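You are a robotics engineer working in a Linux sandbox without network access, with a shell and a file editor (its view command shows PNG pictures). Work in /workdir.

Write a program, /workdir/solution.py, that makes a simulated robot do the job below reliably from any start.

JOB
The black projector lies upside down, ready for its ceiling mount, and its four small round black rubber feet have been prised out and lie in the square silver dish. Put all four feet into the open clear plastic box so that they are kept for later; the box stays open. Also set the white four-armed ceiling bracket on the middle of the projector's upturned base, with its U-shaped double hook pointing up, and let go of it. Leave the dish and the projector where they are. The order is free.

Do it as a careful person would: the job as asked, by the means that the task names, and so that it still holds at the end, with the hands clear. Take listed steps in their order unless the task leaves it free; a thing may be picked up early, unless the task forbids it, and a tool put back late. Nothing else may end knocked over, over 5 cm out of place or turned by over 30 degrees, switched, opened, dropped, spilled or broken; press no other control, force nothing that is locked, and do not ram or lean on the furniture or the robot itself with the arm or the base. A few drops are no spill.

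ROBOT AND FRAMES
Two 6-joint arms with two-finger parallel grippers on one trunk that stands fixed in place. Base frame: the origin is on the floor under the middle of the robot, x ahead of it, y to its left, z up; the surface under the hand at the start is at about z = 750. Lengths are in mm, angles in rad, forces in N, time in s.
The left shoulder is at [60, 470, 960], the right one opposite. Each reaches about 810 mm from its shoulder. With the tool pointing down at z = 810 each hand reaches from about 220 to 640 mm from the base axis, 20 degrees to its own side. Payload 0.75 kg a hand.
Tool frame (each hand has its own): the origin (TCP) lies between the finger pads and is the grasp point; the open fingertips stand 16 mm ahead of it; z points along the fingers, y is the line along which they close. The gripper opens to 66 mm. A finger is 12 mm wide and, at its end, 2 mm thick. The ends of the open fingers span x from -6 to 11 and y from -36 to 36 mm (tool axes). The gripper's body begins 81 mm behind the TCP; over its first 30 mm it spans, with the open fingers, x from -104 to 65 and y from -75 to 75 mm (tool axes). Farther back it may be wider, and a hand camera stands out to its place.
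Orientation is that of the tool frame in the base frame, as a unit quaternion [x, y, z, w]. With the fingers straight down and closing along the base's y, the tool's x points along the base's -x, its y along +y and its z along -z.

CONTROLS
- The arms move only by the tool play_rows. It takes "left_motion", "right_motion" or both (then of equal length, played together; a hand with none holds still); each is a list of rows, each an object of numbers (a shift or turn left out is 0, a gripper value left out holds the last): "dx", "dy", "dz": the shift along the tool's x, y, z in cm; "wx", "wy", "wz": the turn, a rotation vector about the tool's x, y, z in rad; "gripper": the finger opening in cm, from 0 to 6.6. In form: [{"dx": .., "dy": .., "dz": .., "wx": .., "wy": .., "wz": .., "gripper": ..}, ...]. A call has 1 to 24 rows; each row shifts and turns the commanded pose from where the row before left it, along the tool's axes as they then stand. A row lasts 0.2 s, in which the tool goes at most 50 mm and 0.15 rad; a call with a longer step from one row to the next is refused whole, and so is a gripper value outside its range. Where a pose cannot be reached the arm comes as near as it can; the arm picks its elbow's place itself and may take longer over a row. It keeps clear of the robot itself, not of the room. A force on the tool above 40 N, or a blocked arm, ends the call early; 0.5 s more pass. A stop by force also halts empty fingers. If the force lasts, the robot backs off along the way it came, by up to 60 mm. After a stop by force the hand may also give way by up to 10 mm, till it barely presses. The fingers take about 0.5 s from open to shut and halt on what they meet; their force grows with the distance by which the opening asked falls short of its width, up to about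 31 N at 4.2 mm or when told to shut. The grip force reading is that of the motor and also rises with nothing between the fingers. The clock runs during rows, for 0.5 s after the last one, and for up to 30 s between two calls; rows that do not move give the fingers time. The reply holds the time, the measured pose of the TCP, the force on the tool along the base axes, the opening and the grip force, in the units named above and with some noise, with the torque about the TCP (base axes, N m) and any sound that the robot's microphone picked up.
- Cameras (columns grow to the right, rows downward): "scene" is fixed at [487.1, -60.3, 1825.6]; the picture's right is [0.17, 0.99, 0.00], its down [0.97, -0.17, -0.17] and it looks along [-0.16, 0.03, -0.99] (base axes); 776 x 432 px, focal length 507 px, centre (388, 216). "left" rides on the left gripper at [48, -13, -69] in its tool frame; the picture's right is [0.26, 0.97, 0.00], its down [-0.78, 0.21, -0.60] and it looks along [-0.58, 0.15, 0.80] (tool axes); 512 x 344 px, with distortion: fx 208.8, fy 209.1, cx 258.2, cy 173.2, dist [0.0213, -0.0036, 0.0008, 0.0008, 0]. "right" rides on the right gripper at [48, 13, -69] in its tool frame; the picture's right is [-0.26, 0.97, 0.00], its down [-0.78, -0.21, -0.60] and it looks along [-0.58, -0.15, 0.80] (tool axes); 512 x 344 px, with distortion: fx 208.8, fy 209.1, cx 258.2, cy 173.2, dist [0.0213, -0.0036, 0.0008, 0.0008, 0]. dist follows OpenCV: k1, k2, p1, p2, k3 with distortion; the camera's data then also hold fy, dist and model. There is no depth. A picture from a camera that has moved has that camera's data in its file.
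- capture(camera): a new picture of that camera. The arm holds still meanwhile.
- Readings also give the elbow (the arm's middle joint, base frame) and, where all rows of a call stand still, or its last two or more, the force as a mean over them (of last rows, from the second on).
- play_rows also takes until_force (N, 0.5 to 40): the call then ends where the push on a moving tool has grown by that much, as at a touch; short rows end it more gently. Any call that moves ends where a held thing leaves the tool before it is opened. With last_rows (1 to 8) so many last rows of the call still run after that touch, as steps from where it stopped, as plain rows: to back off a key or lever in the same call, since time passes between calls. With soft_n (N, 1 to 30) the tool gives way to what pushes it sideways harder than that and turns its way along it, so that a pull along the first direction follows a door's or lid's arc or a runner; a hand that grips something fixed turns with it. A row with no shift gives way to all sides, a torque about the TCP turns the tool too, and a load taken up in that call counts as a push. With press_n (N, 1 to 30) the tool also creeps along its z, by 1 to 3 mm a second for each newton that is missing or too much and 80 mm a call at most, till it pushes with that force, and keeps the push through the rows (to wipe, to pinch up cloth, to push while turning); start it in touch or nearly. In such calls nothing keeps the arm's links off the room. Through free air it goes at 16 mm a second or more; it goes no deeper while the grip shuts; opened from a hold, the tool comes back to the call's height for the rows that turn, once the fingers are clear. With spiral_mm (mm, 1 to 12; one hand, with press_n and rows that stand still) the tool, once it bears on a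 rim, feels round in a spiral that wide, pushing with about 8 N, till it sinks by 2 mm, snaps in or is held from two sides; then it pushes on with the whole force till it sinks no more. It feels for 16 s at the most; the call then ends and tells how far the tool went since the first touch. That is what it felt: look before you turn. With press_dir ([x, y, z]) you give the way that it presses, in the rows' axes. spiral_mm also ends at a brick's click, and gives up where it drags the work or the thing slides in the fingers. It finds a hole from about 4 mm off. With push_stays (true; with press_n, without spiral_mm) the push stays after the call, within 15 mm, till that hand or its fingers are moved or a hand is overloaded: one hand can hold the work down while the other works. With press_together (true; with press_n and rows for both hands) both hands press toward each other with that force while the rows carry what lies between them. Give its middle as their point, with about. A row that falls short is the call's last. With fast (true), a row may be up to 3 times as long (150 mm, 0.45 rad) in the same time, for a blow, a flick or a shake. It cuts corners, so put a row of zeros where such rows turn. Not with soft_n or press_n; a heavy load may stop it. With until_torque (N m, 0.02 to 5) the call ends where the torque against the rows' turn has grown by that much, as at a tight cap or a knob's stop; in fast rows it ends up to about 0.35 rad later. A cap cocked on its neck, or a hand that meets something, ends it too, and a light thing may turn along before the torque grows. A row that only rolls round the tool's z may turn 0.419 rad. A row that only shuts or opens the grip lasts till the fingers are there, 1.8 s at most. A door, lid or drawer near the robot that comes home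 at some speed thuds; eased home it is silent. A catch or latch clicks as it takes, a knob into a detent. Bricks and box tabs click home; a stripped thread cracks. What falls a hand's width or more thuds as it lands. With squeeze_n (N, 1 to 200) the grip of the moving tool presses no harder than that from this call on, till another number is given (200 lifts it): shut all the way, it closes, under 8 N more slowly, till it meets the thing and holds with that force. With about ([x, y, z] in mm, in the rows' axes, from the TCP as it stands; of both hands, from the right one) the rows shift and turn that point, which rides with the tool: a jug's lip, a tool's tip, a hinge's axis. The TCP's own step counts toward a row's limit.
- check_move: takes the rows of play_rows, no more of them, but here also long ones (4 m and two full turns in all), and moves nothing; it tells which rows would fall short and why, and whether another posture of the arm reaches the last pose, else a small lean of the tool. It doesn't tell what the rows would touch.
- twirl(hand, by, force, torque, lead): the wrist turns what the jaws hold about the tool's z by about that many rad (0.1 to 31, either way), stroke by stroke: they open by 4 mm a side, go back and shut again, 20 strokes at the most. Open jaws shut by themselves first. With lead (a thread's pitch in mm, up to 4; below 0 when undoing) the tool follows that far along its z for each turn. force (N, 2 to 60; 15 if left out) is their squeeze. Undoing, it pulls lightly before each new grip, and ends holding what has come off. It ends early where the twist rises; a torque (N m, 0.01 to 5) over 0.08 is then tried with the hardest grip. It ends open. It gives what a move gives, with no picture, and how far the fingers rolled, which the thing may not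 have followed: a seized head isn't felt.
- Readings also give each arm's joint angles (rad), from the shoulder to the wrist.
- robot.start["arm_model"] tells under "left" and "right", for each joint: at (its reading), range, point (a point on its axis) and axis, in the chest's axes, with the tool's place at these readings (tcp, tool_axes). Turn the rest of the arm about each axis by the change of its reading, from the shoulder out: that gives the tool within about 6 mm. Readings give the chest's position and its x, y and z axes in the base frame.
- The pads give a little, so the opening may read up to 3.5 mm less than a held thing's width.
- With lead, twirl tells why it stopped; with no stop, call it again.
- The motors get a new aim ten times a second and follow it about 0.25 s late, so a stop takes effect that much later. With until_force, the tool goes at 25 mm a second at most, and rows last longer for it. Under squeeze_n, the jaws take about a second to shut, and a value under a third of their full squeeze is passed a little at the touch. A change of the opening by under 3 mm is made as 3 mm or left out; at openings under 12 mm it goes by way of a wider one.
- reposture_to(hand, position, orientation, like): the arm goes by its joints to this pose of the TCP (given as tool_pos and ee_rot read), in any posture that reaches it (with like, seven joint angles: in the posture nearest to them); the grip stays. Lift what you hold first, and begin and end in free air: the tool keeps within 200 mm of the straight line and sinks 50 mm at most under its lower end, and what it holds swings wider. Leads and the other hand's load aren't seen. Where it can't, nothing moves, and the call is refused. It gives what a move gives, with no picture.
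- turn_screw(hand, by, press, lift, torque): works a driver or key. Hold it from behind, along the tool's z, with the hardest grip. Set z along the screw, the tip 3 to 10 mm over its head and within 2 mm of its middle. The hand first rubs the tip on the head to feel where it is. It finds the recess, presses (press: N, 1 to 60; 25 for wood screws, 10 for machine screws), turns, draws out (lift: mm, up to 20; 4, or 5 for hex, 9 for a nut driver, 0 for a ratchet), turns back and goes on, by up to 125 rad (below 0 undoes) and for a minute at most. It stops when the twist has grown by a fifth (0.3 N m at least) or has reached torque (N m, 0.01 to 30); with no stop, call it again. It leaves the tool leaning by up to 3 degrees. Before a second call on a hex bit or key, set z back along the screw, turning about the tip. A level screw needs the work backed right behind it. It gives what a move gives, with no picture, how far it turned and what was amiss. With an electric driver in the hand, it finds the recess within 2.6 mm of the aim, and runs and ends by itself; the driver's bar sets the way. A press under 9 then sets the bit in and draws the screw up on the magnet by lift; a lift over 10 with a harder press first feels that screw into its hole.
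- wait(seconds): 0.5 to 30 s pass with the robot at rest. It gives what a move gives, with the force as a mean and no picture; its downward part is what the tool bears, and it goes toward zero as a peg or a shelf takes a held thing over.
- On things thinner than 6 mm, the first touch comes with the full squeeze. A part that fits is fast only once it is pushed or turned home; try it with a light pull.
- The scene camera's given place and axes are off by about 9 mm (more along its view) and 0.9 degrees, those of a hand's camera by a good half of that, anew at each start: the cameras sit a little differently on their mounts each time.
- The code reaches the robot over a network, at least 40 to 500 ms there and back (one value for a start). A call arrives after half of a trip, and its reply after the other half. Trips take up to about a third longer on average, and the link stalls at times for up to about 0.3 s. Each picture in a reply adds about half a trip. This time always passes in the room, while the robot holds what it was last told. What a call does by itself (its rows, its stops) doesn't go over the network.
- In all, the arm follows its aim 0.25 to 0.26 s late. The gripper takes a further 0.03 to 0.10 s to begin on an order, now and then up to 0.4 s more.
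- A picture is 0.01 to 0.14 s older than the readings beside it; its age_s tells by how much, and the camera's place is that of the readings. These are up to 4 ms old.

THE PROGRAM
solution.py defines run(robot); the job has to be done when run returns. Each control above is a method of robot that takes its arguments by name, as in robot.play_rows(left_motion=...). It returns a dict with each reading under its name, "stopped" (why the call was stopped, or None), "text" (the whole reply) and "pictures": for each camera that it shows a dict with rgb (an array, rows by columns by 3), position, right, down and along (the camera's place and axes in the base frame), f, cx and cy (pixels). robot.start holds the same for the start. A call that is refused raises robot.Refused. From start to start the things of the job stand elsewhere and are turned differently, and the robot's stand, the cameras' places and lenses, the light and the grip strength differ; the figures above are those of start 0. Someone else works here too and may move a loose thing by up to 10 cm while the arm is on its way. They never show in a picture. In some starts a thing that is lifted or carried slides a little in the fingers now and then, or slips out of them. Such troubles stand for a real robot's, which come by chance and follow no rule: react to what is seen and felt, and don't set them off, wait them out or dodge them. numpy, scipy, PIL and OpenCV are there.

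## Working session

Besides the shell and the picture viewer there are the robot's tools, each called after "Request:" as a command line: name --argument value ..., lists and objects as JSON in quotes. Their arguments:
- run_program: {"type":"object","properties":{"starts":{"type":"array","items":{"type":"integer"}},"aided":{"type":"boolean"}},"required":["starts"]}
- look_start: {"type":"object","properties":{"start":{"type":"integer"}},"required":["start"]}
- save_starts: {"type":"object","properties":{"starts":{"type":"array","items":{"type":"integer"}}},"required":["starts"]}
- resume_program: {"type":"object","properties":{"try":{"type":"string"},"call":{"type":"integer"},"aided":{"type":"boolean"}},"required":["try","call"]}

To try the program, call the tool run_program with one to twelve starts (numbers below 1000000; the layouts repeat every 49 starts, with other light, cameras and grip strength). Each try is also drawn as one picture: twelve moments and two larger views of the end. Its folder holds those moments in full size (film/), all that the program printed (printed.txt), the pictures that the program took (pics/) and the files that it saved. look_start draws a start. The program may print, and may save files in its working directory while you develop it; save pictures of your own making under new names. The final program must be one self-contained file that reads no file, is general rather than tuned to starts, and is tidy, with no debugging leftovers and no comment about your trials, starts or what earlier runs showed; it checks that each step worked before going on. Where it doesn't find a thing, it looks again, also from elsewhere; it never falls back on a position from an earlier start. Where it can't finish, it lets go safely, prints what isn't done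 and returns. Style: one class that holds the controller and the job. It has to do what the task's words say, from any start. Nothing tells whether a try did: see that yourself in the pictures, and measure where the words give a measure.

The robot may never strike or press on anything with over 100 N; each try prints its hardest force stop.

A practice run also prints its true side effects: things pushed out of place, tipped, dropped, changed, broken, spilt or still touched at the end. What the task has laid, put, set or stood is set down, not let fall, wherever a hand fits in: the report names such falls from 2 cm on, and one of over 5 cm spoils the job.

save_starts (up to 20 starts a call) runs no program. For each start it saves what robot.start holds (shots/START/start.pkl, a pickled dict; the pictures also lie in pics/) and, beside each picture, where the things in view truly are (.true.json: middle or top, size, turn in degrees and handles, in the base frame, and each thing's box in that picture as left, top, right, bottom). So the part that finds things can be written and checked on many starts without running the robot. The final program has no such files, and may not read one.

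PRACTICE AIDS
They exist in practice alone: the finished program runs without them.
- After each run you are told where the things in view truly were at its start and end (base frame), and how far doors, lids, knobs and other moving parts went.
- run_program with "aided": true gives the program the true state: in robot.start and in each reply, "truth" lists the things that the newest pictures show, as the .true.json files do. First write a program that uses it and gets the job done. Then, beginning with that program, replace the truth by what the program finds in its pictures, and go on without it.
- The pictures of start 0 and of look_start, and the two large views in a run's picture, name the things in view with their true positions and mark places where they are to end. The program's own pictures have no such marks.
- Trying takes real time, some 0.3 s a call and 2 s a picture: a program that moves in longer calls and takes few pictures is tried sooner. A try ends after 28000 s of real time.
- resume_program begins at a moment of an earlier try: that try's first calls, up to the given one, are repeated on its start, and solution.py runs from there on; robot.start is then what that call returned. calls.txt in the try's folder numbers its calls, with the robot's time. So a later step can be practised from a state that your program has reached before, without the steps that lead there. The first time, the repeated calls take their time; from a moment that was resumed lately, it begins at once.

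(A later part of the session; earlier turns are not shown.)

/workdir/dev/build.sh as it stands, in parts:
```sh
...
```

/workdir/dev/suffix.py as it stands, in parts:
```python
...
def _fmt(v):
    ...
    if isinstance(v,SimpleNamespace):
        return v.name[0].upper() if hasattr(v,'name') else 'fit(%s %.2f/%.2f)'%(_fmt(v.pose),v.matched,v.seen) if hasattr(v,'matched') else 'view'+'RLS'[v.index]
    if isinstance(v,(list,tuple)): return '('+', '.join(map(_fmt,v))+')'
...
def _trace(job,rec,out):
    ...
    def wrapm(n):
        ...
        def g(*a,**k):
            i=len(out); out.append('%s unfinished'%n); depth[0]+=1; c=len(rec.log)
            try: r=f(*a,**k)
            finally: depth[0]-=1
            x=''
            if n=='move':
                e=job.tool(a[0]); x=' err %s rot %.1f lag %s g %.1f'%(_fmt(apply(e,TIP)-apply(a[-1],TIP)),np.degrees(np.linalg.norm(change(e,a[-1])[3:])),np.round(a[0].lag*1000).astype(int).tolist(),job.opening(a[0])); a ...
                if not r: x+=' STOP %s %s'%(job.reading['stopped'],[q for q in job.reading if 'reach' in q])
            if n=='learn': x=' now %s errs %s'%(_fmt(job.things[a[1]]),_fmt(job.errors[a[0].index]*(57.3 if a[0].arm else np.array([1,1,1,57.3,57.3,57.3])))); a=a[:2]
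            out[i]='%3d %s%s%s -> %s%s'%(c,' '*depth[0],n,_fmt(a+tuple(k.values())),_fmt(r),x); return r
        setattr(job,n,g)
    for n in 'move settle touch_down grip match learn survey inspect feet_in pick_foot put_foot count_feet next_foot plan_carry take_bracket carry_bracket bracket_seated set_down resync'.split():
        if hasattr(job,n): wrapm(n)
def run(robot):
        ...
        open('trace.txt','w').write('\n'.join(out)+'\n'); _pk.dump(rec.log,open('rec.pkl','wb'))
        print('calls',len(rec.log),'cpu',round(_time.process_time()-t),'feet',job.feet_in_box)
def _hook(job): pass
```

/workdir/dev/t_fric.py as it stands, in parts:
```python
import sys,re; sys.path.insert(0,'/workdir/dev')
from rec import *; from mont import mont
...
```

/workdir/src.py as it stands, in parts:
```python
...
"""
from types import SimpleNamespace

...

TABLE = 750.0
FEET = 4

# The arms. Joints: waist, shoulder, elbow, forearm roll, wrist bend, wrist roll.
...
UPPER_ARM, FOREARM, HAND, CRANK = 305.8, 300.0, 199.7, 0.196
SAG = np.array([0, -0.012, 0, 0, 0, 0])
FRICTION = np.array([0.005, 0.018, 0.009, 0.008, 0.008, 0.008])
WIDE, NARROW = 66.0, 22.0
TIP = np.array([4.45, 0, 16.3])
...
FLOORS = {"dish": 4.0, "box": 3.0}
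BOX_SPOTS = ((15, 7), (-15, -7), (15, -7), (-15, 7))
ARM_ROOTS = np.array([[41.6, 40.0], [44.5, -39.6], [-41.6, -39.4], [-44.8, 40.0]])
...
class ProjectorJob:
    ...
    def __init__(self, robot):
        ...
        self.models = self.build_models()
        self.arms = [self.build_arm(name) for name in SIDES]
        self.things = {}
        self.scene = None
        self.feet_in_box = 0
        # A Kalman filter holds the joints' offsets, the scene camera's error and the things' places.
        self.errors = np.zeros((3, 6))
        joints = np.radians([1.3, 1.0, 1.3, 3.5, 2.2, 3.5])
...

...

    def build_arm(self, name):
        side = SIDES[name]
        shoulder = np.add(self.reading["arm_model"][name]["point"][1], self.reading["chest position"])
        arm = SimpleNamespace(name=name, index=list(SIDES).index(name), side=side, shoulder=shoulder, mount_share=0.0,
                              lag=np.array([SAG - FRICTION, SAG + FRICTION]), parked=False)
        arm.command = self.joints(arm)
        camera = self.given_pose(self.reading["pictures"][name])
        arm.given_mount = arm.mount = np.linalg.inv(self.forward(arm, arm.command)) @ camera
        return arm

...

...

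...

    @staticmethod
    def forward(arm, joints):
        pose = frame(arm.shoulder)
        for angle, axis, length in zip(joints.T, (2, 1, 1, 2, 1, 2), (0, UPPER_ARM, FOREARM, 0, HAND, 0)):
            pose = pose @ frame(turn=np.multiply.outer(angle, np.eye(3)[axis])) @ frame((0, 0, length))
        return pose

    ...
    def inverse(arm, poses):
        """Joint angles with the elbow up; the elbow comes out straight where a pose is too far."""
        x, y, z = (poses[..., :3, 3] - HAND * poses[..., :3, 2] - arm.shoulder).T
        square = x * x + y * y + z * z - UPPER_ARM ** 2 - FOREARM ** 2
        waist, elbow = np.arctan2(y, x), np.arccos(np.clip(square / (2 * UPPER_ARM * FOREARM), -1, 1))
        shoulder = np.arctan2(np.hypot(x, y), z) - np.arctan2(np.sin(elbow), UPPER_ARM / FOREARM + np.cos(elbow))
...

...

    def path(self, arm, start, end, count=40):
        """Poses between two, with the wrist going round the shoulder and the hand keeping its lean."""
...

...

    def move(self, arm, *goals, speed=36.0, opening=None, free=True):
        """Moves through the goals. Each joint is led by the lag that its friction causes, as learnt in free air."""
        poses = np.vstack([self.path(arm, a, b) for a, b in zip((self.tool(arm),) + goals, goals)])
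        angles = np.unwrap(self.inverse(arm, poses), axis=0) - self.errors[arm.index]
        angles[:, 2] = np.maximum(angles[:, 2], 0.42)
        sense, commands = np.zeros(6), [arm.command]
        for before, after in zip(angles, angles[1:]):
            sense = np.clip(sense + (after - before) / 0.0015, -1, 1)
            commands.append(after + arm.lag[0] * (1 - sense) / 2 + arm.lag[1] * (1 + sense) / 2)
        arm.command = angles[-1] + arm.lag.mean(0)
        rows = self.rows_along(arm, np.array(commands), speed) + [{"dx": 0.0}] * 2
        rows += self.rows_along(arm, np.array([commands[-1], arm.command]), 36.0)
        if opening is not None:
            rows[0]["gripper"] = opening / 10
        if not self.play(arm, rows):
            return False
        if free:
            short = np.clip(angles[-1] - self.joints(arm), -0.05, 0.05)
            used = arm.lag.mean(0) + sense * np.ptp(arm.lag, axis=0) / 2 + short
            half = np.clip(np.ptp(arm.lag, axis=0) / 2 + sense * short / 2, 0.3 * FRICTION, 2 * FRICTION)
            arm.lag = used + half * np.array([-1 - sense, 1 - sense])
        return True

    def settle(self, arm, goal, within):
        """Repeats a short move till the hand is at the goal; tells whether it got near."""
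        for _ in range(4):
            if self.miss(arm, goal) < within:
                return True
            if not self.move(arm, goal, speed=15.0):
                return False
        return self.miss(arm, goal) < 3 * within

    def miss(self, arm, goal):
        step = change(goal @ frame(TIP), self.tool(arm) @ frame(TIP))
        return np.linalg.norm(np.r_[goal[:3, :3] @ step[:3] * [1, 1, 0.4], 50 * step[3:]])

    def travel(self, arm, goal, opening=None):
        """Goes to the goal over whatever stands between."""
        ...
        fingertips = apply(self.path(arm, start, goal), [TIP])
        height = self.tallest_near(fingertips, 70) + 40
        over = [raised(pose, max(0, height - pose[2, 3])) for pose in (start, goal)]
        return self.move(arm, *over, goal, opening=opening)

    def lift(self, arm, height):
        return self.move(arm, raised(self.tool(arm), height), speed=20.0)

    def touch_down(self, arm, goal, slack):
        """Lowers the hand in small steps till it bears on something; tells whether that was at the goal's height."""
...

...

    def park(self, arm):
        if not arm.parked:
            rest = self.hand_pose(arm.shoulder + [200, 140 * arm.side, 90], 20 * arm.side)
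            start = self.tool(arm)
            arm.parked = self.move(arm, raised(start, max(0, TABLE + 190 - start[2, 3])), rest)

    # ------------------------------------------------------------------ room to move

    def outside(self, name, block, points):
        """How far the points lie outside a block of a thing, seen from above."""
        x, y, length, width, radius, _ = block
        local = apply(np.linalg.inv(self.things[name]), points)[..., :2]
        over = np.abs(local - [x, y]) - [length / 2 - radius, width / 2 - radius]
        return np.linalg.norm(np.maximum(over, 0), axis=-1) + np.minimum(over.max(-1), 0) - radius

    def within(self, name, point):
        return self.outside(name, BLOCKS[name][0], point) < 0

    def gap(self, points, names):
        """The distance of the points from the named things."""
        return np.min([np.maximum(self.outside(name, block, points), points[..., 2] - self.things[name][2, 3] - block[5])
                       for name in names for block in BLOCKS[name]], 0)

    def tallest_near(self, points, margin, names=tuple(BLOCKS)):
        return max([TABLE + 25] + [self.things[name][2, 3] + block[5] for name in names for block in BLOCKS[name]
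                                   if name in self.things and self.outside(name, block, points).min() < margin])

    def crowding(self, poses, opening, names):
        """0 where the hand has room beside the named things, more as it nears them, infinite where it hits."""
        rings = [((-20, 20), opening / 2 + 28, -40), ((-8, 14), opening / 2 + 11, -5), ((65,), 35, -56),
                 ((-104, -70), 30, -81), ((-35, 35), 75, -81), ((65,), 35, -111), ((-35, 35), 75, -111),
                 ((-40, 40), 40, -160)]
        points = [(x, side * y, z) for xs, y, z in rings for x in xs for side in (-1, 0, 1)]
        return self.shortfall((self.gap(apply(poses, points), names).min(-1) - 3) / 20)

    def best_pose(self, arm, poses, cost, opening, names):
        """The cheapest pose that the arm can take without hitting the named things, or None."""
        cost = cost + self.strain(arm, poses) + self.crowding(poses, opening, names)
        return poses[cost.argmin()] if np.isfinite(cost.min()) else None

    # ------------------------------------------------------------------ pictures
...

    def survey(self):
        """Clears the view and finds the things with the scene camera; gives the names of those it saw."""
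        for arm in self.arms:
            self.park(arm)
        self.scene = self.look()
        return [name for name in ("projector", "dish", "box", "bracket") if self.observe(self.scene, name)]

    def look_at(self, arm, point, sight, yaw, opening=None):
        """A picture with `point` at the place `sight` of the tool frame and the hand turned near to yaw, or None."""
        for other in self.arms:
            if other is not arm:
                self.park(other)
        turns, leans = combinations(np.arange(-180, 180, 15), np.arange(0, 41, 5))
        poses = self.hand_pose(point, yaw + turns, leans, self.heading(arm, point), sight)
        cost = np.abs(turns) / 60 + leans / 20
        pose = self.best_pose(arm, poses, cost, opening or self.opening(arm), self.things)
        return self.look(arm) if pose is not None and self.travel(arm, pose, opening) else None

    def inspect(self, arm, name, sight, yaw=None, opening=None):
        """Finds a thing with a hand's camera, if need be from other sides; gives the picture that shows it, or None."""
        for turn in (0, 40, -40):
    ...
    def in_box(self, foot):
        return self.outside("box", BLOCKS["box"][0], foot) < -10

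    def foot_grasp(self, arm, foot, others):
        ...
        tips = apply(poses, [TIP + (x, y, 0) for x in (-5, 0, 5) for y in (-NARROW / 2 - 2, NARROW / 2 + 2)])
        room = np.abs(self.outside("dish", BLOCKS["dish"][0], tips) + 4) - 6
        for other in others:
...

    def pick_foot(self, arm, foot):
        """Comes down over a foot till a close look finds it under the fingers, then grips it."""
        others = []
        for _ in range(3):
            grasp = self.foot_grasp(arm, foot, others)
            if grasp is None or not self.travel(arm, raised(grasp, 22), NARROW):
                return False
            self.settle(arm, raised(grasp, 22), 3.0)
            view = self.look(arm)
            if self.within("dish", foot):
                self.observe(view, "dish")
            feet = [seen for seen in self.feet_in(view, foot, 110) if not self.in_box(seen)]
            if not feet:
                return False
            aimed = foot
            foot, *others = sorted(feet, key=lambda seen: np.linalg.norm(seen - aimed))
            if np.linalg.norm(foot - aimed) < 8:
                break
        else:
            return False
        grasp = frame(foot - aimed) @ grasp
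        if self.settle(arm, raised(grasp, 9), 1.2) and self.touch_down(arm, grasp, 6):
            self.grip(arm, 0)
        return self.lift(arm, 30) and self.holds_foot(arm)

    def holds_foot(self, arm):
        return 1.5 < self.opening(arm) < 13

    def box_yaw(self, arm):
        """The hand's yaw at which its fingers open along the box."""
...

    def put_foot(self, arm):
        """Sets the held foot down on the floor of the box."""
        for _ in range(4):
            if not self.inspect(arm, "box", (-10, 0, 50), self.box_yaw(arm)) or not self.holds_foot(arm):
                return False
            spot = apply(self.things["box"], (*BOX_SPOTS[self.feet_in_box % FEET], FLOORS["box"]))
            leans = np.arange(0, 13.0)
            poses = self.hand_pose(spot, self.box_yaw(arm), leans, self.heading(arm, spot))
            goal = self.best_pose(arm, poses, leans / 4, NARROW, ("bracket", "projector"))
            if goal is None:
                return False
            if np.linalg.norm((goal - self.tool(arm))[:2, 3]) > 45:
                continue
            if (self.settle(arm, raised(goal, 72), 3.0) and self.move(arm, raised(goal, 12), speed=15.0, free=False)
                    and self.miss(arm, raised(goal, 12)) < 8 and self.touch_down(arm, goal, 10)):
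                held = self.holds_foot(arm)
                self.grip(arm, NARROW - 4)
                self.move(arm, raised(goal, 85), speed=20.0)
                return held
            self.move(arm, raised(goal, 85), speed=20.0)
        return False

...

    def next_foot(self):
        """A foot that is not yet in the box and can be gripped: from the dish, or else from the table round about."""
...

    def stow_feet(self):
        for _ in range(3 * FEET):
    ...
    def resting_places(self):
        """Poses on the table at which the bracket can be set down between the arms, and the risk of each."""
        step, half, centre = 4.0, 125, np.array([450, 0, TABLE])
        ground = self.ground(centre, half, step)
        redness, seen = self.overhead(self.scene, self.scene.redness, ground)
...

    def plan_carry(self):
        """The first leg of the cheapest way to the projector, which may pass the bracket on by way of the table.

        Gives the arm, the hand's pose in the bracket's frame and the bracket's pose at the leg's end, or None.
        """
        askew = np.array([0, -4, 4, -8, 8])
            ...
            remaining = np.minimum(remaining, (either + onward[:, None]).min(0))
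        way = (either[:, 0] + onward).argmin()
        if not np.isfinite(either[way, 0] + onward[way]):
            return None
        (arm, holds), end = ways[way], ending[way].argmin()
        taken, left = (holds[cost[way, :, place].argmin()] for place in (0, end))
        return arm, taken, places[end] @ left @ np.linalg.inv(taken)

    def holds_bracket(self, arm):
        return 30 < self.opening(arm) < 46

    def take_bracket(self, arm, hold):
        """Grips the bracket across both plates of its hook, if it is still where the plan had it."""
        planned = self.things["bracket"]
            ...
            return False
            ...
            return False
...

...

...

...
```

```bash
cd /workdir && export OMP_NUM_THREADS=1 && python3 dev/t_fric.py 010_start1 010_start4 >/dev/null; python3 - <<'E'
import pickle,numpy as np,sys
sys.path.insert(0,'dev')
from rec import *
D=pickle.load(open('/tmp/fric.pkl','rb')); print(len(D))
for j in range(6):
  for s in(-1,1):
    R=np.array([(np.hypot(*p[:2]),ld,1000*lag[j]) for h,q,dq,lag,ld,p,_ in D if s*dq[j]>.008 and p[2]>-183])
    A=np.c_[np.ones(len(R)),R[:,0]/1000,R[:,1]*R[:,0]/1000]; c=np.linalg.lstsq(A,R[:,2],rcond=None)[0]
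    print(j,s,len(R),int(R[:,1].sum()),c,np.std(R[:,2]-A@c).round(1), 'mean',R[:,2].mean().round(1))
for run in('008_start1','008_start9'):
  L=load(run)
  print(min(o[h+'_joint angles'][3]-.196 for f,k,o in L for h in('left','right') if h+'_joint angles' in o))
  for i,(f,k,o) in enumerate(L):
    for q in o:
        if 'reach' in q: print(i,q,str(o[q])[:150])
E
```

```text
136
0 -1 64 0 [ 3.2 -6.5  0. ] 4.0 mean 0.4
0 1 53 0 [-6.9 18.6  0. ] 5.7 mean 1.1
1 -1 52 0 [ -0.1 -86.2   0. ] 3.9 mean -34.0
1 1 63 0 [  4.5 -15.8   0. ] 3.7 mean -2.5
2 -1 68 0 [ -7.8 -10.4   0. ] 5.1 mean -12.5
2 1 62 0 [ 3.2 -9.2  0. ] 4.9 mean -0.4
3 -1 55 0 [  3.8 -13.7   0. ] 5.0 mean -1.9
3 1 64 0 [1.4 1.1 0. ] 3.3 mean 1.9
4 -1 53 0 [-5.5 -1.1  0. ] 5.0 mean -5.9
4 1 78 0 [ 5.8 -3.1  0. ] 3.8 mean 4.4
5 -1 53 0 [ 2.4 -8.9  0. ] 4.5 mean -1.3
5 1 71 0 [-3.4 15.   0. ] 5.9 mean 3.0
0.39899999999999997
132 left hand out of reach, approached as far as the arm can row 1 (row 1: joint 5 at its end (1 is at the shoulder); short by 19.0 mm and 0.052 rad)
134 left hand out of reach, approached as far as the arm can row 1 (row 1: joint 5 at its end (1 is at the shoulder); short by 29.0 mm and 0.052 rad)
136 left hand out of reach, approached as far as the arm can row 1 (row 1: joint 5 at its end (1 is at the shoulder); short by 23.0 mm and 0.017 rad)
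138 left hand out of reach, approached as far as the arm can row 1 (row 1: joint 5 at its end (1 is at the shoulder); short by 24.0 mm and 0.0 rad)
140 left hand out of reach, approached as far as the arm can row 1 (row 1: joint 5 at its end (1 is at the shoulder); short by 24.0 mm and 0.0 rad)
142 left hand out of reach, approached as far as the arm can row 1 (row 1: joint 5 at its end (1 is at the shoulder); short by 30.0 mm and 0.0 rad)
144 left hand out of reach, approached as far as the arm can row 1 (row 1: joint 5 at its end (1 is at the shoulder); short by 32.0 mm and 0.0 rad)
146 left hand out of reach, approached as far as the arm can row 1 (row 1: joint 5 at its end (1 is at the shoulder); short by 30.0 mm and 0.0 rad)
148 left hand out of reach, approached as far as the arm can row 1 (row 1: joint 5 at its end (1 is at the shoulder); short by 29.0 mm and 0.0 rad)
0.39699999999999996
380 left hand out of reach, approached as far as the arm can row 6 (row 6: joint 5 at its end (1 is at the shoulder); short by 19.0 mm and 0.017 rad)
382 left hand out of reach, approached as far as the arm can row 1 (row 1: joint 5 at its end (1 is at the shoulder); short by 23.0 mm and 0.017 rad)
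383 left hand out of reach, approached as far as the arm can row 1 (row 1: joint 5 at its end (1 is at the shoulder); short by 24.0 mm and 0.017 rad)
385 left hand out of reach, approached as far as the arm can row 1 (row 1: joint 5 at its end (1 is at the shoulder); short by 24.0 mm and 0.017 rad)
386 left hand out of reach, approached as far as the arm can row 1 (row 1: joint 5 at its end (1 is at the shoulder); short by 23.0 mm and 0.017 rad)
388 left hand out of reach, approached as far as the arm can row 1 (row 1: joint 5 at its end (1 is at the shoulder); short by 25.0 mm and 0.017 rad)
406 right hand out of reach, approached as far as the arm can row 20 (row 20: the arm would meet the other arm; short by 33.0 mm and 0.0 rad)
407 left hand out of reach, approached as far as the arm can row 1 (row 1: the arm would meet the other arm; short by 34.0 mm and 0.017 rad)
408 right hand out of reach, approached as far as the arm can row 5 (row 5: the arm would meet the other arm; short by 7.0 mm and 0.105 rad)
410 right hand out of reach, approached as far as the arm can row 1 (row 1: the arm would meet the other arm; short by 19.0 mm and 0.017 rad)
411 left hand out of reach, approached as far as the arm can row 1 (row 1: the arm would meet the other arm; short by 24.0 mm and 0.052 rad)
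413 left hand out of reach, approached as far as the arm can row 1 (row 1: the arm would meet the other arm; short by 34.0 mm and 0.035 rad)
414 right hand out of reach, approached as far as the arm can row 1 (row 1: the arm would meet the other arm; short by 19.0 mm and 0.035 rad)
415 right hand out of reach, approached as far as the arm can row 1 (row 1: the arm would meet the other arm; short by 26.0 mm and 0.035 rad)
416 left hand out of reach, approached as far as the arm can row 1 (row 1: the arm would meet the other arm; short by 28.0 mm and 0.052 rad)
418 left hand out of reach, approached as far as the arm can row 1 (row 1: the arm would meet the other arm; short by 36.0 mm and 0.035 rad)
419 right hand out of reach, approached as far as the arm can row 1 (row 1: the arm would meet the other arm; short by 19.0 mm and 0.052 rad)
420 right hand out of reach, approached as far as the arm can row 1 (row 1: the arm would meet the other arm; short by 19.0 mm and 0.035 rad)
421 left hand out of reach, approached as far as the arm can row 1 (row 1: the arm would meet the other arm; short by 33.0 mm and 0.035 rad)
423 left hand out of reach, approached as far as the arm can row 1 (row 1: the arm would meet the other arm; short by 35.0 mm and 0.035 rad)
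424 right hand out of reach, approached as far as the arm can row 1 (row 1: the arm would meet the other arm; short by 11.0 mm and 0.035 rad)
426 right hand out of reach, approached as far as the arm can row 1 (row 1: the arm would meet the other arm; short by 18.0 mm and 0.017 rad)
427 left hand out of reach, approached as far as the arm can row 1 (row 1: the arm would meet the other arm; short by 36.0 mm and 0.035 rad)
429 left hand out of reach, approached as far as the arm can row 1 (row 1: the arm would meet the other arm; short by 35.0 mm and 0.035 rad)
430 right hand out of reach, approached as far as the arm can row 1 (row 1: the arm would meet the other arm; short by 20.0 mm and 0.052 rad)
431 right hand out of reach, approached as far as the arm can row 1 (row 1: the arm would meet the other arm; short by 18.0 mm and 0.017 rad)
432 left hand out of reach, approached as far as the arm can row 1 (row 1: the arm would meet the other arm; short by 35.0 mm and 0.035 rad)
434 left hand out of reach, approached as far as the arm can row 1 (row 1: the arm would meet the other arm; short by 35.0 mm and 0.035 rad)
435 right hand out of reach, approached as far as the arm can row 1 (row 1: the arm would meet the other arm; short by 24.0 mm and 0.052 rad)
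436 right hand out of reach, approached as far as the arm can row 1 (row 1: the arm would meet the other arm; short by 16.0 mm and 0.017 rad)
437 left hand out of reach, approached as far as the arm can row 1 (row 1: the arm would meet the other arm; short by 35.0 mm and 0.035 rad)
439 left hand out of reach, approached as far as the arm can row 1 (row 1: the arm would meet the other arm; short by 34.0 mm and 0.035 rad)
440 right hand out of reach, approached as far as the arm can row 1 (row 1: the arm would meet the other arm; short by 21.0 mm and 0.07 rad)
442 right hand out of reach, approached as far as the arm can row 1 (row 1: the arm would meet the other arm; short by 17.0 mm and 0.017 rad)
443 left hand out of reach, approached as far as the arm can row 1 (row 1: the arm would meet the other arm; short by 35.0 mm and 0.035 rad)
445 left hand out of reach, approached as far as the arm can row 1 (row 1: the arm would meet the other arm; short by 35.0 mm and 0.035 rad)
446 right hand out of reach, approached as far as the arm can row 1 (row 1: the arm would meet the other arm; short by 21.0 mm and 0.07 rad)
447 right hand out of reach, approached as far as the arm can row 1 (row 1: the arm would meet the other arm; short by 17.0 mm and 0.017 rad)
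448 left hand out of reach, approached as far as the arm can row 1 (row 1: the arm would meet the other arm; short by 37.0 mm and 0.035 rad)
450 left hand out of reach, approached as far as the arm can row 1 (row 1: the arm would meet the other arm; short by 36.0 mm and 0.035 rad)
451 right hand out of reach, approached as far as the arm can row 1 (row 1: the arm would meet the other arm; short by 22.0 mm and 0.052 rad)
452 right hand out of reach, approached as far as the arm can row 1 (row 1: the arm would meet the other arm; short by 16.0 mm and 0.017 rad)
453 left hand out of reach, approached as far as the arm can row 1 (row 1: the arm would meet the other arm; short by 35.0 mm and 0.035 rad)
455 left hand out of reach, approached as far as the arm can row 1 (row 1: the arm would meet the other arm; short by 34.0 mm and 0.035 rad)
456 right hand out of reach, approached as far as the arm can row 1 (row 1: the arm would meet the other arm; short by 24.0 mm and 0.052 rad)
458 right hand out of reach, approached as far as the arm can row 1 (row 1: the arm would meet the other arm; short by 16.0 mm and 0.017 rad)
459 left hand out of reach, approached as far as the arm can row 1 (row 1: the arm would meet the other arm; short by 33.0 mm and 0.035 rad)
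461 left hand out of reach, approached as far as the arm can row 1 (row 1: the arm would meet the other arm; short by 36.0 mm and 0.035 rad)
462 right hand out of reach, approached as far as the arm can row 1 (row 1: the arm would meet the other arm; short by 20.0 mm and 0.052 rad)
463 right hand out of reach, approached as far as the arm can row 1 (row 1: the arm would meet the other arm; short by 17.0 mm and 0.017 rad)
464 left hand out of reach, approached as far as the arm can row 1 (row 1: the arm would meet the other arm; short by 35.0 mm and 0.035 rad)
466 left hand out of reach, approached as far as the arm can row 1 (row 1: the arm would meet the other arm; short by 34.0 mm and 0.035 rad)
467 right hand out of reach, approached as far as the arm can row 1 (row 1: the arm would meet the other arm; short by 23.0 mm and 0.035 rad)
468 right hand out of reach, approached as far as the arm can row 1 (row 1: the arm would meet the other arm; short by 18.0 mm and 0.017 rad)
469 left hand out of reach, approached as far as the arm can row 1 (row 1: the arm would meet the other arm; short by 33.0 mm and 0.035 rad)
471 right hand out of reach, approached as far as the arm can row 1 (row 1: the arm would meet the other arm; short by 17.0 mm and 0.017 rad)
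472 left hand out of reach, approached as far as the arm can row 1 (row 1: the arm would meet the other arm; short by 35.0 mm and 0.035 rad)
474 left hand out of reach, approached as far as the arm can row 1 (row 1: the arm would meet the other arm; short by 35.0 mm and 0.035 rad)
475 right hand out of reach, approached as far as the arm can row 1 (row 1: the arm would meet the other arm; short by 27.0 mm and 0.07 rad)
476 left hand out of reach, approached as far as the arm can row 1 (row 1: the arm would meet the other arm; short by 35.0 mm and 0.035 rad)
477 right hand out of reach, approached as far as the arm can row 1 (row 1: the arm would meet the other arm; short by 22.0 mm and 0.07 rad)
478 left hand out of reach, approached as far as the arm can row 1 (row 1: the arm would meet the other arm; short by 36.0 mm and 0.035 rad)
479 right hand out of reach, approached as far as the arm can row 1 (row 1: the arm would meet the other arm; short by 21.0 mm and 0.052 rad)
480 left hand out of reach, approached as far as the arm can row 1 (row 1: the arm would meet the other arm; short by 35.0 mm and 0.035 rad)
481 right hand out of reach, approached as far as the arm can row 1 (row 1: the arm would meet the other arm; short by 22.0 mm and 0.052 rad)
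482 left hand out of reach, approached as far as the arm can row 1 (row 1: the arm would meet the other arm; short by 35.0 mm and 0.035 rad)
483 right hand out of reach, approached as far as the arm can row 1 (row 1: the arm would meet the other arm; short by 25.0 mm and 0.052 rad)
484 left hand out of reach, approached as far as the arm can row 1 (row 1: the arm would meet the other arm; short by 36.0 mm and 0.035 rad)
485 right hand out of reach, approached as far as the arm can row 1 (row 1: the arm would meet the other arm; short by 34.0 mm and 0.035 rad)
486 left hand out of reach, approached as far as the arm can row 1 (row 1: the arm would meet the other arm; short by 35.0 mm and 0.035 rad)
487 right hand out of reach, approached as far as the arm can row 1 (row 1: the arm would meet the other arm; short by 33.0 mm and 0.035 rad)
488 left hand out of reach, approached as far as the arm can row 1 (row 1: the arm would meet the other arm; short by 35.0 mm and 0.035 rad)
489 right hand out of reach, approached as far as the arm can row 1 (row 1: the arm would meet the other arm; short by 24.0 mm and 0.052 rad)
490 left hand out of reach, approached as far as the arm can row 1 (row 1: the arm would meet the other arm; short by 34.0 mm and 0.035 rad)
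491 right hand out of reach, approached as far as the arm can row 1 (row 1: the arm would meet the other arm; short by 26.0 mm and 0.052 rad)
492 left hand out of reach, approached as far as the arm can row 1 (row 1: the arm would meet the other arm; short by 35.0 mm and 0.035 rad)
493 right hand out of reach, approached as far as the arm can row 1 (row 1: the arm would meet the other arm; short by 27.0 mm and 0.052 rad)
494 left hand out of reach, approached as far as the arm can row 1 (row 1: the arm would meet the other arm; short by 34.0 mm and 0.035 rad)
495 right hand out of reach, approached as far as the arm can row 1 (row 1: the arm would meet the other arm; short by 18.0 mm and 0.07 rad)
496 right hand out of reach, approached as far as the arm can row 1 (row 1: the arm would meet the other arm; short by 17.0 mm and 0.017 rad)
497 left hand out of reach, approached as far as the arm can row 1 (row 1: the arm would meet the other arm; short by 34.0 mm and 0.035 rad)
```

```bash
cd /workdir && cp src.py dev/src_v1.py && cat > dev/ed.py <<'E'
import re
class Ed:
    def __init__(s,p='/workdir/src.py'): s.p=p; s.t=open(p).read()
    def sub(s,a,b):
        assert s.t.count(a)==1,(s.t.count(a),a); s.t=s.t.replace(a,b)
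    def method(s,name,new):
        m=re.search(r'^(    @staticmethod\n)?    def %s\(.*?(?=^    def |^    @|^    # ---|^\ndef )'%name,s.t,re.S|re.M); assert m,name
        s.t=s.t[:m.start()]+(new.strip('\n')+'\n\n' if new else '')+s.t[m.end():]
    def save(s): compile(s.t,'x','exec'); open(s.p,'w').write(s.t)
E
cat > /tmp/e1.py <<'E'
import sys; sys.path.insert(0,'/workdir/dev')
from ed import Ed
e=Ed()
e.sub('''SAG = np.array([0, -0.012, 0, 0, 0, 0])
FRICTION = np.array([0.005, 0.018, 0.009, 0.008, 0.008, 0.008])
''','''LIMITS = np.array([[-2.0, -1.6, 0.42, -2.6, 0.1, -2.95], [2.0, 2.0, 2.75, 2.6, 2.17, 2.95]])
# How far a command has to lead a joint that turns backward or forward, and what each mm of reach adds to that.
LAG = np.array([[-2, 0, -8, -3, -6, -2], [2, 4, 3, 3, 5, 4]]) / 1e3
LAG_PER_REACH = np.array([[0, -86, -10, 0, 0, 0], [0, -15, -9, 0, 0, 0]]) / 1e6
''')
e.sub('BOX_SPOTS = ((15, 7), (-15, -7), (15, -7), (-15, 7))','BOX_SPOTS = ((24, -3), (-24, 3), (8, 4), (-8, -4))')
e.sub('''        self.feet_in_box = 0
''','''        self.feet_in_box = 0
        self.missed_spots = []
''')
e.method('build_arm','''
    def build_arm(self, name):
        shoulder = np.add(self.reading["arm_model"][name]["point"][1], self.reading["chest position"])
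        arm = SimpleNamespace(name=name, index=list(SIDES).index(name), side=SIDES[name], shoulder=shoulder,
                              command=None, parked=False, extra_lag=np.zeros((2, 2, 6)), mount_share=0.0, taken_at=None)
        camera = self.given_pose(self.reading["pictures"][name])
        arm.given_mount = arm.mount = np.linalg.inv(self.forward(arm, self.joints(arm))) @ camera
        return arm
''')
e.sub('''        """Joint angles with the elbow up; the elbow comes out straight where a pose is too far."""''',
      '''        """Joint angles with the elbow up; a pose that is too far is drawn in toward the shoulder."""''')
e.sub('np.arccos(np.clip(square / (2 * UPPER_ARM * FOREARM), -1, 1))','np.arccos(np.clip(square / (2 * UPPER_ARM * FOREARM), -1, 0.9))')
e.sub('''    def path(self''','''    @staticmethod
    def reach(arm, poses):
        return np.linalg.norm(poses[..., :2, 3] - arm.shoulder[:2], axis=-1)

    def path(self''')
e.method('play','''
    def sync(self, arm):
        """Commands the arm to where it stands, so that the pose on which the rows build is known."""
        command = np.clip(self.joints(arm), *LIMITS)
        pose = self.forward(arm, command)
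        with suppress(self.robot.Refused):
            self.reading = self.robot.reposture_to(
                hand=arm.name, position=pose[:3, 3].tolist(), like=list(self.reading[arm.name + "_joint angles"]),
                orientation=Rotation.from_matrix(pose[:3, :3]).as_quat().tolist())
        arm.command = command

    def play(self, arm, rows):
        """Plays rows; raises InterruptedError if they are cut short."""
        arm.parked = False
        for first in range(0, len(rows), 24):
            try:
                self.reading = self.robot.play_rows(**{arm.name + "_motion": rows[first:first + 24]})
                trouble = self.reading["stopped"] or next((key for key in self.reading if "out of reach" in key), None)
            except self.robot.Refused as refusal:
                trouble = repr(refusal)
            if trouble:
                arm.command = None
                raise InterruptedError(trouble)
''')
e.sub('from types import','from contextlib import suppress\nfrom types import')
e.method('move','''
    def move(self, arm, *goals, speed=36.0, opening=None, free=True):
        """Moves through the goals. Each joint is led by the lag of its friction, which is refined in free air."""
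        if arm.command is None:
            self.sync(arm)
        poses = np.vstack([self.path(arm, a, b) for a, b in zip((self.tool(arm),) + goals, goals)])
        angles = np.clip(np.unwrap(self.inverse(arm, poses), axis=0) - self.errors[arm.index], *LIMITS)
        loaded = int(self.holds_bracket(arm))
        forward, commands = np.full(6, 0.5), [arm.command]
        for before, after, reach in zip(angles, angles[1:], self.reach(arm, poses)):
            lag = LAG + LAG_PER_REACH * reach * (1 + 0.4 * loaded) + arm.extra_lag[loaded]
            forward = np.clip(forward + (after - before) / 0.003, 0, 1)
            commands.append(after + lag[0] * (1 - forward) + lag[1] * forward)
        arm.command = angles[-1] + lag.mean(0)
        rows = self.rows_along(arm, np.array(commands), speed) + [{"dx": 0.0}] * 2
        rows += self.rows_along(arm, np.array([commands[-1], arm.command]), 36.0)
        if opening is not None:
            rows[0]["gripper"] = opening / 10
        self.play(arm, rows)
        if free:
            short = np.clip(angles[-1] - self.joints(arm), -0.02, 0.02)
            arm.extra_lag[loaded] += short * (0.15 + 0.35 * np.array([1 - forward, forward]))
            arm.extra_lag = np.clip(arm.extra_lag, -0.04, 0.04)
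''')
e.method('settle','''
    def settle(self, arm, goal, within):
        """Repeats a short move till the hand is at the goal; raises InterruptedError if it does not get near."""
        for _ in range(5):
            if self.miss(arm, goal) < within:
                return
            self.move(arm, goal, speed=15.0)
        if self.miss(arm, goal) > 3 * within:
            raise InterruptedError("the hand does not get to its place")
''')
e.method('miss','''
    def miss(self, arm, goal):
        step = change(self.forward(arm, self.inverse(arm, goal)) @ frame(TIP), self.tool(arm) @ frame(TIP))
        return np.linalg.norm(np.r_[goal[:3, :3] @ step[:3] * [1, 1, 0.4], 50 * step[3:]])
''')
e.sub('        return self.move(arm, *over, goal, opening=opening)','        self.move(arm, *over, goal, opening=opening)')
e.sub('        return self.move(arm, raised(self.tool(arm), height), speed=20.0)','        self.move(arm, raised(self.tool(arm), height), speed=20.0)')
e.method('touch_down','''
    def lower(self, arm, goal):
        """Goes down to the goal in stages; raises InterruptedError if something is in the way."""
        height = self.tool(arm)[2, 3] - goal[2, 3]
        for above in np.linspace(height, 0, 2 + int(abs(height) / 25))[1:]:
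            self.move(arm, raised(goal, above), speed=10.0, free=False)
            if self.tool(arm)[2, 3] - goal[2, 3] > above + 8 or self.miss(arm, raised(goal, above)) > 9:
                raise InterruptedError("something is in the way below the hand")

    def touch_down(self, arm, goal, give):
        """Lowers the hand in small steps toward the goal and past it, till the shoulder is held back by `give` rad."""
        give *= self.reach(arm, goal)
        for above in np.arange(self.tool(arm)[2, 3] - goal[2, 3], -8 - give, -0.5 * give)[1:]:
            self.move(arm, raised(goal, above), speed=10.0, free=False)
            if self.tool(arm)[2, 3] - goal[2, 3] > above + give:
                break
''')
e.method('park','''
    def park(self, arm):
        if not arm.parked:
            rest = self.hand_pose(arm.shoulder + [200, 140 * arm.side, 90], 20 * arm.side)
            start = self.tool(arm)
            self.move(arm, raised(start, max(0, TABLE + 190 - start[2, 3])), rest)
            arm.parked = True

    def holds_foot(self, arm):
        return arm.taken_at is not None and 1.5 < self.opening(arm) < 13

    def holds_bracket(self, arm):
        return arm.taken_at is not None and 28 < self.opening(arm) < 50

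    def take(self, arm):
        arm.taken_at = self.tool(arm)
        self.grip(arm, 0)

    def let_go(self, arm):
        arm.taken_at = None
        self.grip(arm, WIDE if self.opening(arm) > NARROW + 3 else NARROW - 4)
        self.lift(arm, 75)

    def free_hand(self, arm):
        """Puts what the hand holds back where it was taken, lets go and draws the hand up."""
        with suppress(InterruptedError):
            if self.holds_bracket(arm):
                self.carry_over(arm, arm.taken_at)
                self.touch_down(arm, arm.taken_at, 0.016)
            elif self.holds_foot(arm):
                self.travel(arm, raised(arm.taken_at, 25))
                self.lower(arm, raised(arm.taken_at, 6))
        with suppress(InterruptedError):
            self.let_go(arm)

    def attempt(self, step, *args):
        """Does a step and gives its result; where a motion is cut short, frees the hands and gives None."""
        try:
            return step(*args)
        except InterruptedError as trouble:
            print(f"{step.__name__} was cut short: {trouble}")
            for arm in self.arms:
                if not arm.parked:
                    self.free_hand(arm)
            return None
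''')
e.method('outside','''
    def outside(self, name, points, block=0):
        """How far the points lie outside a block of a thing, seen from above."""
        if name not in self.things:
            return np.full(np.shape(points)[:-1], np.inf)
        x, y, length, width, radius, _ = BLOCKS[name][block]
        local = apply(np.linalg.inv(self.things[name]), points)[..., :2]
        over = np.abs(local - [x, y]) - [length / 2 - radius, width / 2 - radius]
        return np.linalg.norm(np.maximum(over, 0), axis=-1) + np.minimum(over.max(-1), 0) - radius

    def blocks(self, names):
        """The name, number and top of each block of the named things."""
        return [(name, k, self.things[name][2, 3] + block[5])
                for name in names if name in self.things for k, block in enumerate(BLOCKS[name])]
''')
e.method('within','''
    def within(self, name, point):
        return self.outside(name, point) < 0
''')
e.method('gap','''
    def gap(self, points, names):
        """The distance of the points from the named things."""
        gaps = [np.maximum(self.outside(name, points, k), points[..., 2] - top) for name, k, top in self.blocks(names)]
        return np.min(gaps + [np.full(points.shape[:-1], np.inf)], 0)
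''')
e.method('tallest_near','''
    def tallest_near(self, points, margin, names=tuple(BLOCKS)):
        tops = [top for name, k, top in self.blocks(names) if self.outside(name, points, k).min() < margin]
        return max([TABLE + 25] + tops)
''')
e.t=e.t.replace('self.outside("dish", BLOCKS["dish"][0], ','self.outside("dish", ').replace('self.outside("box", BLOCKS["box"][0], ','self.outside("box", ')
e.method('observe','''
    def observe(self, view, name, around=None):
        """Looks for a thing in a picture, first where it was, and notes where it is; tells whether it was seen."""
        guesses = [(self.things[name], reach) for reach in (20, 140)] if name in self.things else []
        if around is not None:
            guesses.append((frame(around), 250 if view.arm else 560))
            if name == "bracket" and "projector" in self.things:
                guesses.append((self.things["projector"] @ frame(SEAT), 120))
        rivals = {"dish", "box", "projector"} - {name} if name in FLOORS else ()
        best = None
        for guess, reach in guesses:
            near = reach < 50
            fit = self.match(view, name, guess, reach, 10 if near else 180)
            needed = max(0.25, 0.6 * fit.seen) if near else max(0.35, 0.68 * fit.seen)
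            if fit.matched < needed or any(self.within(rival, fit.pose[:3, 3]) for rival in rivals):
                continue
            if best is None or fit.matched > best[0].matched + 0.05:
                best = fit, guess[2, 3]
                if fit.matched > max(0.4, 0.8 * fit.seen):
                    break
        if best:
            self.learn(view, name, *best)
        return best is not None
''')
e.method('survey','''
    def survey(self):
        """Clears the view and finds the things with the scene camera; gives the names of those it saw."""
        for arm in self.arms:
            self.park(arm)
        self.scene = self.look()
        return [name for name in ("projector", "box", "dish", "bracket") if self.observe(self.scene, name, MIDDLE)]

    def find(self, *names):
        """Finds the things with the scene camera, or else with the hands' cameras; tells whether all were seen."""
        missing = set(names) - set(self.survey())
        if missing:
            missing -= set(self.survey())
        for place in MIDDLE + np.outer([-100, -300, 100, 300], [0, 1, 0]):
            if missing:
                arm = self.nearest_arm(place)
                view = self.look_at(arm, place, (-120, 0, 230), self.heading(arm, place), WIDE)
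                missing = {name for name in missing if not (view and self.observe(view, name, place))}
        return not missing
''')
e.sub('TABLE = 750.0\n','TABLE = 750.0\nMIDDLE = np.array([450, 0, TABLE])\n')
e.sub('''        return self.look(arm) if pose is not None and self.travel(arm, pose, opening) else None''','''        if pose is None:
            return None
        self.travel(arm, pose, opening)
        return self.look(arm)''')
e.method('pick_foot','''
    def pick_foot(self, arm, foot):
        """Comes down over a foot till a close look finds it under the fingers, and grips it; tells whether it is held."""
        others = []
        for _ in range(3):
            grasp = self.foot_grasp(arm, foot, others)
            if grasp is None:
                return False
            self.travel(arm, raised(grasp, 22), NARROW)
            self.settle(arm, raised(grasp, 22), 4.0)
            view = self.look(arm)
            if self.within("dish", foot):
                self.observe(view, "dish")
            aimed, feet = foot, self.loose_feet(view, foot, 110)
            if not feet:
                return False
            foot, *others = feet
            if np.linalg.norm(foot - aimed) < 8:
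                break
        else:
            return False
        grasp = frame(foot - aimed) @ grasp
        self.settle(arm, raised(grasp, 8), 1.6)
        self.touch_down(arm, grasp, 0.006)
        if self.miss(arm, grasp) < 4.5:
            self.take(arm)
        self.lift(arm, 30)
        return self.holds_foot(arm)
''')
i=e.t.rindex('    def holds_foot'); j=e.t.index('    def box_yaw'); e.t=e.t[:i]+e.t[j:]
i=e.t.rindex('    def holds_bracket'); j=e.t.index('    def take_bracket'); e.t=e.t[:i]+e.t[j:]
e.method('put_foot','''
    def put_foot(self, arm):
        """Brings the held foot down to the floor of the box and lets go; tells whether it was held till then."""
        for _ in range(4):
            if not self.inspect(arm, "box", (-10, 0, 50), self.box_yaw(arm)) or not self.holds_foot(arm):
                return False
            spot = apply(self.things["box"], (*BOX_SPOTS[self.feet_in_box % FEET], FLOORS["box"] + 56))
            leans = np.arange(0, 13.0)
            poses = self.hand_pose(spot, self.box_yaw(arm), leans, self.heading(arm, spot), (0, 0, TIP[2] - 50))
            goal = self.best_pose(arm, poses, leans / 4, NARROW, ("bracket", "projector"))
            if goal is None:
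                return False
            if np.linalg.norm((goal - self.tool(arm))[:2, 3]) < 50:
                self.settle(arm, raised(goal, 70), 3.0)
                self.lower(arm, goal)
                held = self.holds_foot(arm)
                self.let_go(arm)
                return held
        return False
''')
e.method('next_foot','''
    def loose_feet(self, view, centre, reach):
        """The feet outside the box that a picture shows, nearest first, but for spots that twice gave no foot."""
        feet = [foot for foot in (self.feet_in(view, centre, reach) if view else []) if not self.in_box(foot)
                and sum(np.linalg.norm(foot - spot) < 6 for spot in self.missed_spots) < 2]
        return sorted(feet, key=lambda foot: np.linalg.norm(foot - centre))

    def feet_to_fetch(self):
        """Yields feet that are not yet in the box: those in the dish, then those on the table round about."""
        arm = self.nearest_arm(self.things["dish"][:3, 3], self.things["box"][:3, 3])
        if self.feet_in_box < FEET:
            view = self.inspect(arm, "dish", (-10, 0, 100), opening=WIDE)
            yield from self.loose_feet(view, self.things["dish"][:3, 3], 60)
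        self.count_feet(arm)
        if self.feet_in_box < FEET:
            self.survey()
            dish, box = (self.things[name][:3, 3] for name in ("dish", "box"))
            middle = (dish + box) / 2
            round_about = apply(level(middle, np.arange(0, 360, 60)), [(170, 0, 0)])[:, 0]
            for place in [middle, *self.loose_feet(self.scene, middle, 350)[:5], dish, box, *round_about]:
                view = self.look_at(arm, place, (-20, 0, 130), self.heading(arm, place) - 30, WIDE)
                yield from self.loose_feet(view, place, 130)

    def stow_foot(self):
        """Moves one foot into the box; tells whether there is none left to move."""
        for foot in self.feet_to_fetch():
            arm = self.nearest_arm(foot, self.things["box"][:3, 3])
            if self.foot_grasp(arm, foot, []) is None:
                continue
            if not self.pick_foot(arm, foot):
                self.missed_spots.append(foot)
            elif self.put_foot(arm):
                self.feet_in_box += 1
            if arm.taken_at is not None:
                self.free_hand(arm)
            return False
        return True
''')
e.method('stow_feet','')
e.sub('''        step, half, centre = 4.0, 125, np.array([450, 0, TABLE])
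''','''        step, half, centre = 4.0, 125, MIDDLE
''')
e.sub('''    def plan_carry(self):''','''    def plan_carry(self, leg=None):''')
e.sub('''        Gives the arm, the hand's pose in the bracket's frame and the bracket's pose at the leg's end, or None.
''','''        A leg has an arm, a hold (the hand's pose in the bracket's frame) and a goal for the hand. One that is
        under way keeps its arm and hold. Gives None where there is no way.
''')
e.sub('''        way = (either[:, 0] + onward).argmin()
        if not np.isfinite(either[way, 0] + onward[way]):
            return None
        (arm, holds), end = ways[way], ending[way].argmin()
        taken, left = (holds[cost[way, :, place].argmin()] for place in (0, end))
        return arm, taken, places[end] @ left @ np.linalg.inv(taken)
''','''        total = onward + (either[:, 0] if leg is None else np.where(np.arange(len(ways)) == leg.way, 0, np.inf))
        way = total.argmin()
        if not np.isfinite(total[way]):
            return None
        (arm, holds), end = ways[way], ending[way].argmin()
        taken, left = (holds[cost[way, :, place].argmin()] for place in (0, end))
        return SimpleNamespace(way=way, arm=arm, hold=taken, goal=places[end] @ left)
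''')
e.method('take_bracket','''
    def take_bracket(self, arm, hold):
        """Grips the bracket across both plates of its hook, if it is still where the plan had it."""
        planned = self.things["bracket"]
        if not self.inspect(arm, "bracket", (-60, 0, 150), yaw_of(planned @ hold @ DOWN), WIDE):
            return False
        grasp = self.things["bracket"] @ hold
        if (np.linalg.norm(change(planned, self.things["bracket"]) * [1, 1, 1, 0, 0, 200]) > 40
                or self.best_pose(arm, grasp[None], 0, WIDE, ("box", "projector")) is None):
            return False
        self.travel(arm, raised(grasp, 50))
        self.settle(arm, raised(grasp, 50), 3.0)
        fit = self.match(self.look(), "bracket", self.things["bracket"], 120, 45)
        if fit.matched > 0.3 and np.linalg.norm(change(self.things["bracket"], fit.pose)[:2]) > 12:
            return False
        self.lower(arm, grasp)
        self.settle(arm, grasp, 2.0)
        self.take(arm)
        if not self.holds_bracket(arm):
            self.let_go(arm)
        return self.holds_bracket(arm)

    def carry_over(self, arm, goal):
        """Lifts the held bracket and carries it over what stands between, till it hangs a little above its goal."""
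        start, carried = self.tool(arm), np.linalg.inv(arm.taken_at) @ self.things["bracket"]
        swept = apply(self.path(arm, start, goal) @ carried, self.models["bracket"].edges[::3, :3])
        height = self.tallest_near(swept, 25, ("box", "projector")) + 30
        up, over = (raised(pose, max(0, height - (pose @ carried)[2, 3])) for pose in (start, goal))
        for pose in (up, over):
            self.move(arm, pose, speed=20.0)
            self.settle(arm, pose, 4.0)
''')
i=e.t.rindex('    def let_go'); j=e.t.index('    def carry_bracket'); e.t=e.t[:i]+e.t[j:]
e.method('carry_bracket','''
    def carry_bracket(self, leg):
        """Carries the held bracket along a leg, lines it up under the scene camera and sets it down."""
        arm = leg.arm
        for _ in range(3):
            self.carry_over(arm, leg.goal)
            view, before = self.look(), dict(self.things)
            if not any([self.observe(view, name) and np.linalg.norm(change(before[name], self.things[name])[:2]) > 15
                        for name in ("projector", "box", "dish")]):
                break
            leg = self.plan_carry(leg)
            if leg is None:
                raise InterruptedError("there is no place left for the bracket")
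        carried = np.linalg.inv(arm.taken_at) @ self.things["bracket"]
        place = leg.goal @ carried
        self.lower(arm, raised(leg.goal, 25))
        hanging = self.tool(arm) @ carried
        fit = self.match(self.look(), "bracket", hanging, 30, 15)
        if fit.matched > 0.25:
            carried = np.linalg.inv(self.tool(arm)) @ level((*fit.pose[:2, 3], hanging[2, 3]), yaw_of(fit.pose))
        goal = place @ np.linalg.inv(carried)
        self.settle(arm, raised(goal, 18), 2.5)
        self.touch_down(arm, goal, 0.016)
        self.things["bracket"] = level((*place[:2, 3], (leg.goal @ np.linalg.inv(leg.hold))[2, 3]), yaw_of(place))
        slot = self.errors.size + 3 * list(BLOCKS).index("bracket") + np.arange(3)
        self.doubt[slot, slot] += [1e4, 1e4, 1]
        self.let_go(arm)
''')
e.method('mount_bracket','''
    def move_bracket(self):
        """Moves the bracket one leg nearer to its seat; tells whether there is no leg left to do."""
        if not self.find("bracket", "projector"):
            return True
        self.seated = self.bracket_seated()
        leg = None if self.seated else self.plan_carry()
        if leg and self.take_bracket(leg.arm, leg.hold):
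            self.carry_bracket(leg)
        return leg is None
''')
e.sub('''        self.missed_spots = []
''','''        self.missed_spots = []
        self.seated = False
''')
e.method('run','''
    def repeat(self, step, times):
        for _ in range(times):
            if self.attempt(step):
                break

    def run(self):
        self.attempt(self.find, *BLOCKS)
        can_stow = "dish" in self.things and "box" in self.things
        if can_stow:
            self.repeat(self.stow_foot, 4 * FEET)
        self.repeat(self.move_bracket, 12)
        if can_stow and self.feet_in_box < FEET:
            self.repeat(self.stow_foot, 2 * FEET)
        for arm in self.arms:
            self.attempt(self.park, arm)
        if self.feet_in_box < FEET:
            print(f"Not done: only {self.feet_in_box} of {FEET} rubber feet were seen in the box.")
        if not self.seated:
            print("Not done: the bracket was not seen on the middle of the projector.")
''')
e.save()
s=Ed('/workdir/dev/suffix.py')
s.sub("""            try: r=f(*a,**k)
            finally: depth[0]-=1""","""            try: r=f(*a,**k)
            except InterruptedError as ex:
                out[i]='%3d %s%s%s CUT %s'%(c,' '*(depth[0]-1),n,_fmt(a),str(ex)[:60]); raise
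            finally: depth[0]-=1""")
s.sub("np.round(a[0].lag*1000)","np.round(a[0].extra_lag[int(job.holds_bracket(a[0]))]*1000)")
s.sub("""                if not r: x+=' STOP %s %s'%(job.reading['stopped'],[q for q in job.reading if 'reach' in q])
""","")
s.sub("if hasattr(v,'matched') else 'view'","if hasattr(v,'matched') else 'leg(%s %s)'%(_fmt(v.arm),_fmt(v.goal)) if hasattr(v,'way') else 'view'")
s.sub("next_foot plan_carry take_bracket carry_bracket bracket_seated set_down resync","stow_foot move_bracket plan_carry take_bracket carry_bracket carry_over bracket_seated lower sync free_hand let_go find")
s.sub("print('calls',len(rec.log),","print('calls',len(rec.log),'seated',job.seated,")
s.save()
E
python3 /tmp/e1.py && sh dev/build.sh && cat > dev/t_plan2.py <<'E'
import sys,time; sys.path.insert(0,'/workdir/dev'); sys.path.insert(0,'/workdir')
import geo,pickle
from solution import *
from solution import _fmt
class Fake:
    def __init__(s,st): s.start=st; s.next=st
    def capture(s,camera): return s.next
for s in (1,3,9,10,25,27):
    st,T=geo.start(s); L=pickle.load(open(f'/workdir/runs/007_start{s}/log.pkl','rb')); R=Fake(st); J=ProjectorJob(R); R.next=L[0][2]
    for a in J.arms: a.parked=True
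    J.survey(); P,r=J.resting_places(); print(s,len(P),_fmt(J.plan_carry()))
    if s==27:
        im=np.ascontiguousarray(L[0][2]['pictures']['scene']['rgb'][...,::-1]); im=cv2.resize(im,None,fx=1.5,fy=1.5)
        for u in J.project(J.scene,P[:,:3,3]): cv2.circle(im,tuple(np.int32(u*1.5)),2,(0,255,0),-1)
        cv2.imwrite('/tmp/m.png',im)
E
OMP_NUM_THREADS=1 python3 dev/t_plan2.py
```

```text
1 7639 leg(R <339.0 -22.7 809.0 y23.8 t10.0>)
3 2219 leg(R <503.4 23.9 809.7 y5.8 t40.0>)
9 6192 leg(R <469.4 -76.2 808.3 y-72.2 t0.0>)
10 8858 leg(R <458.0 -24.2 809.4 y-6.2 t20.0>)
25 8428 leg(R <468.0 72.0 809.7 y59.8 t35.0>)
27 1793 None
```

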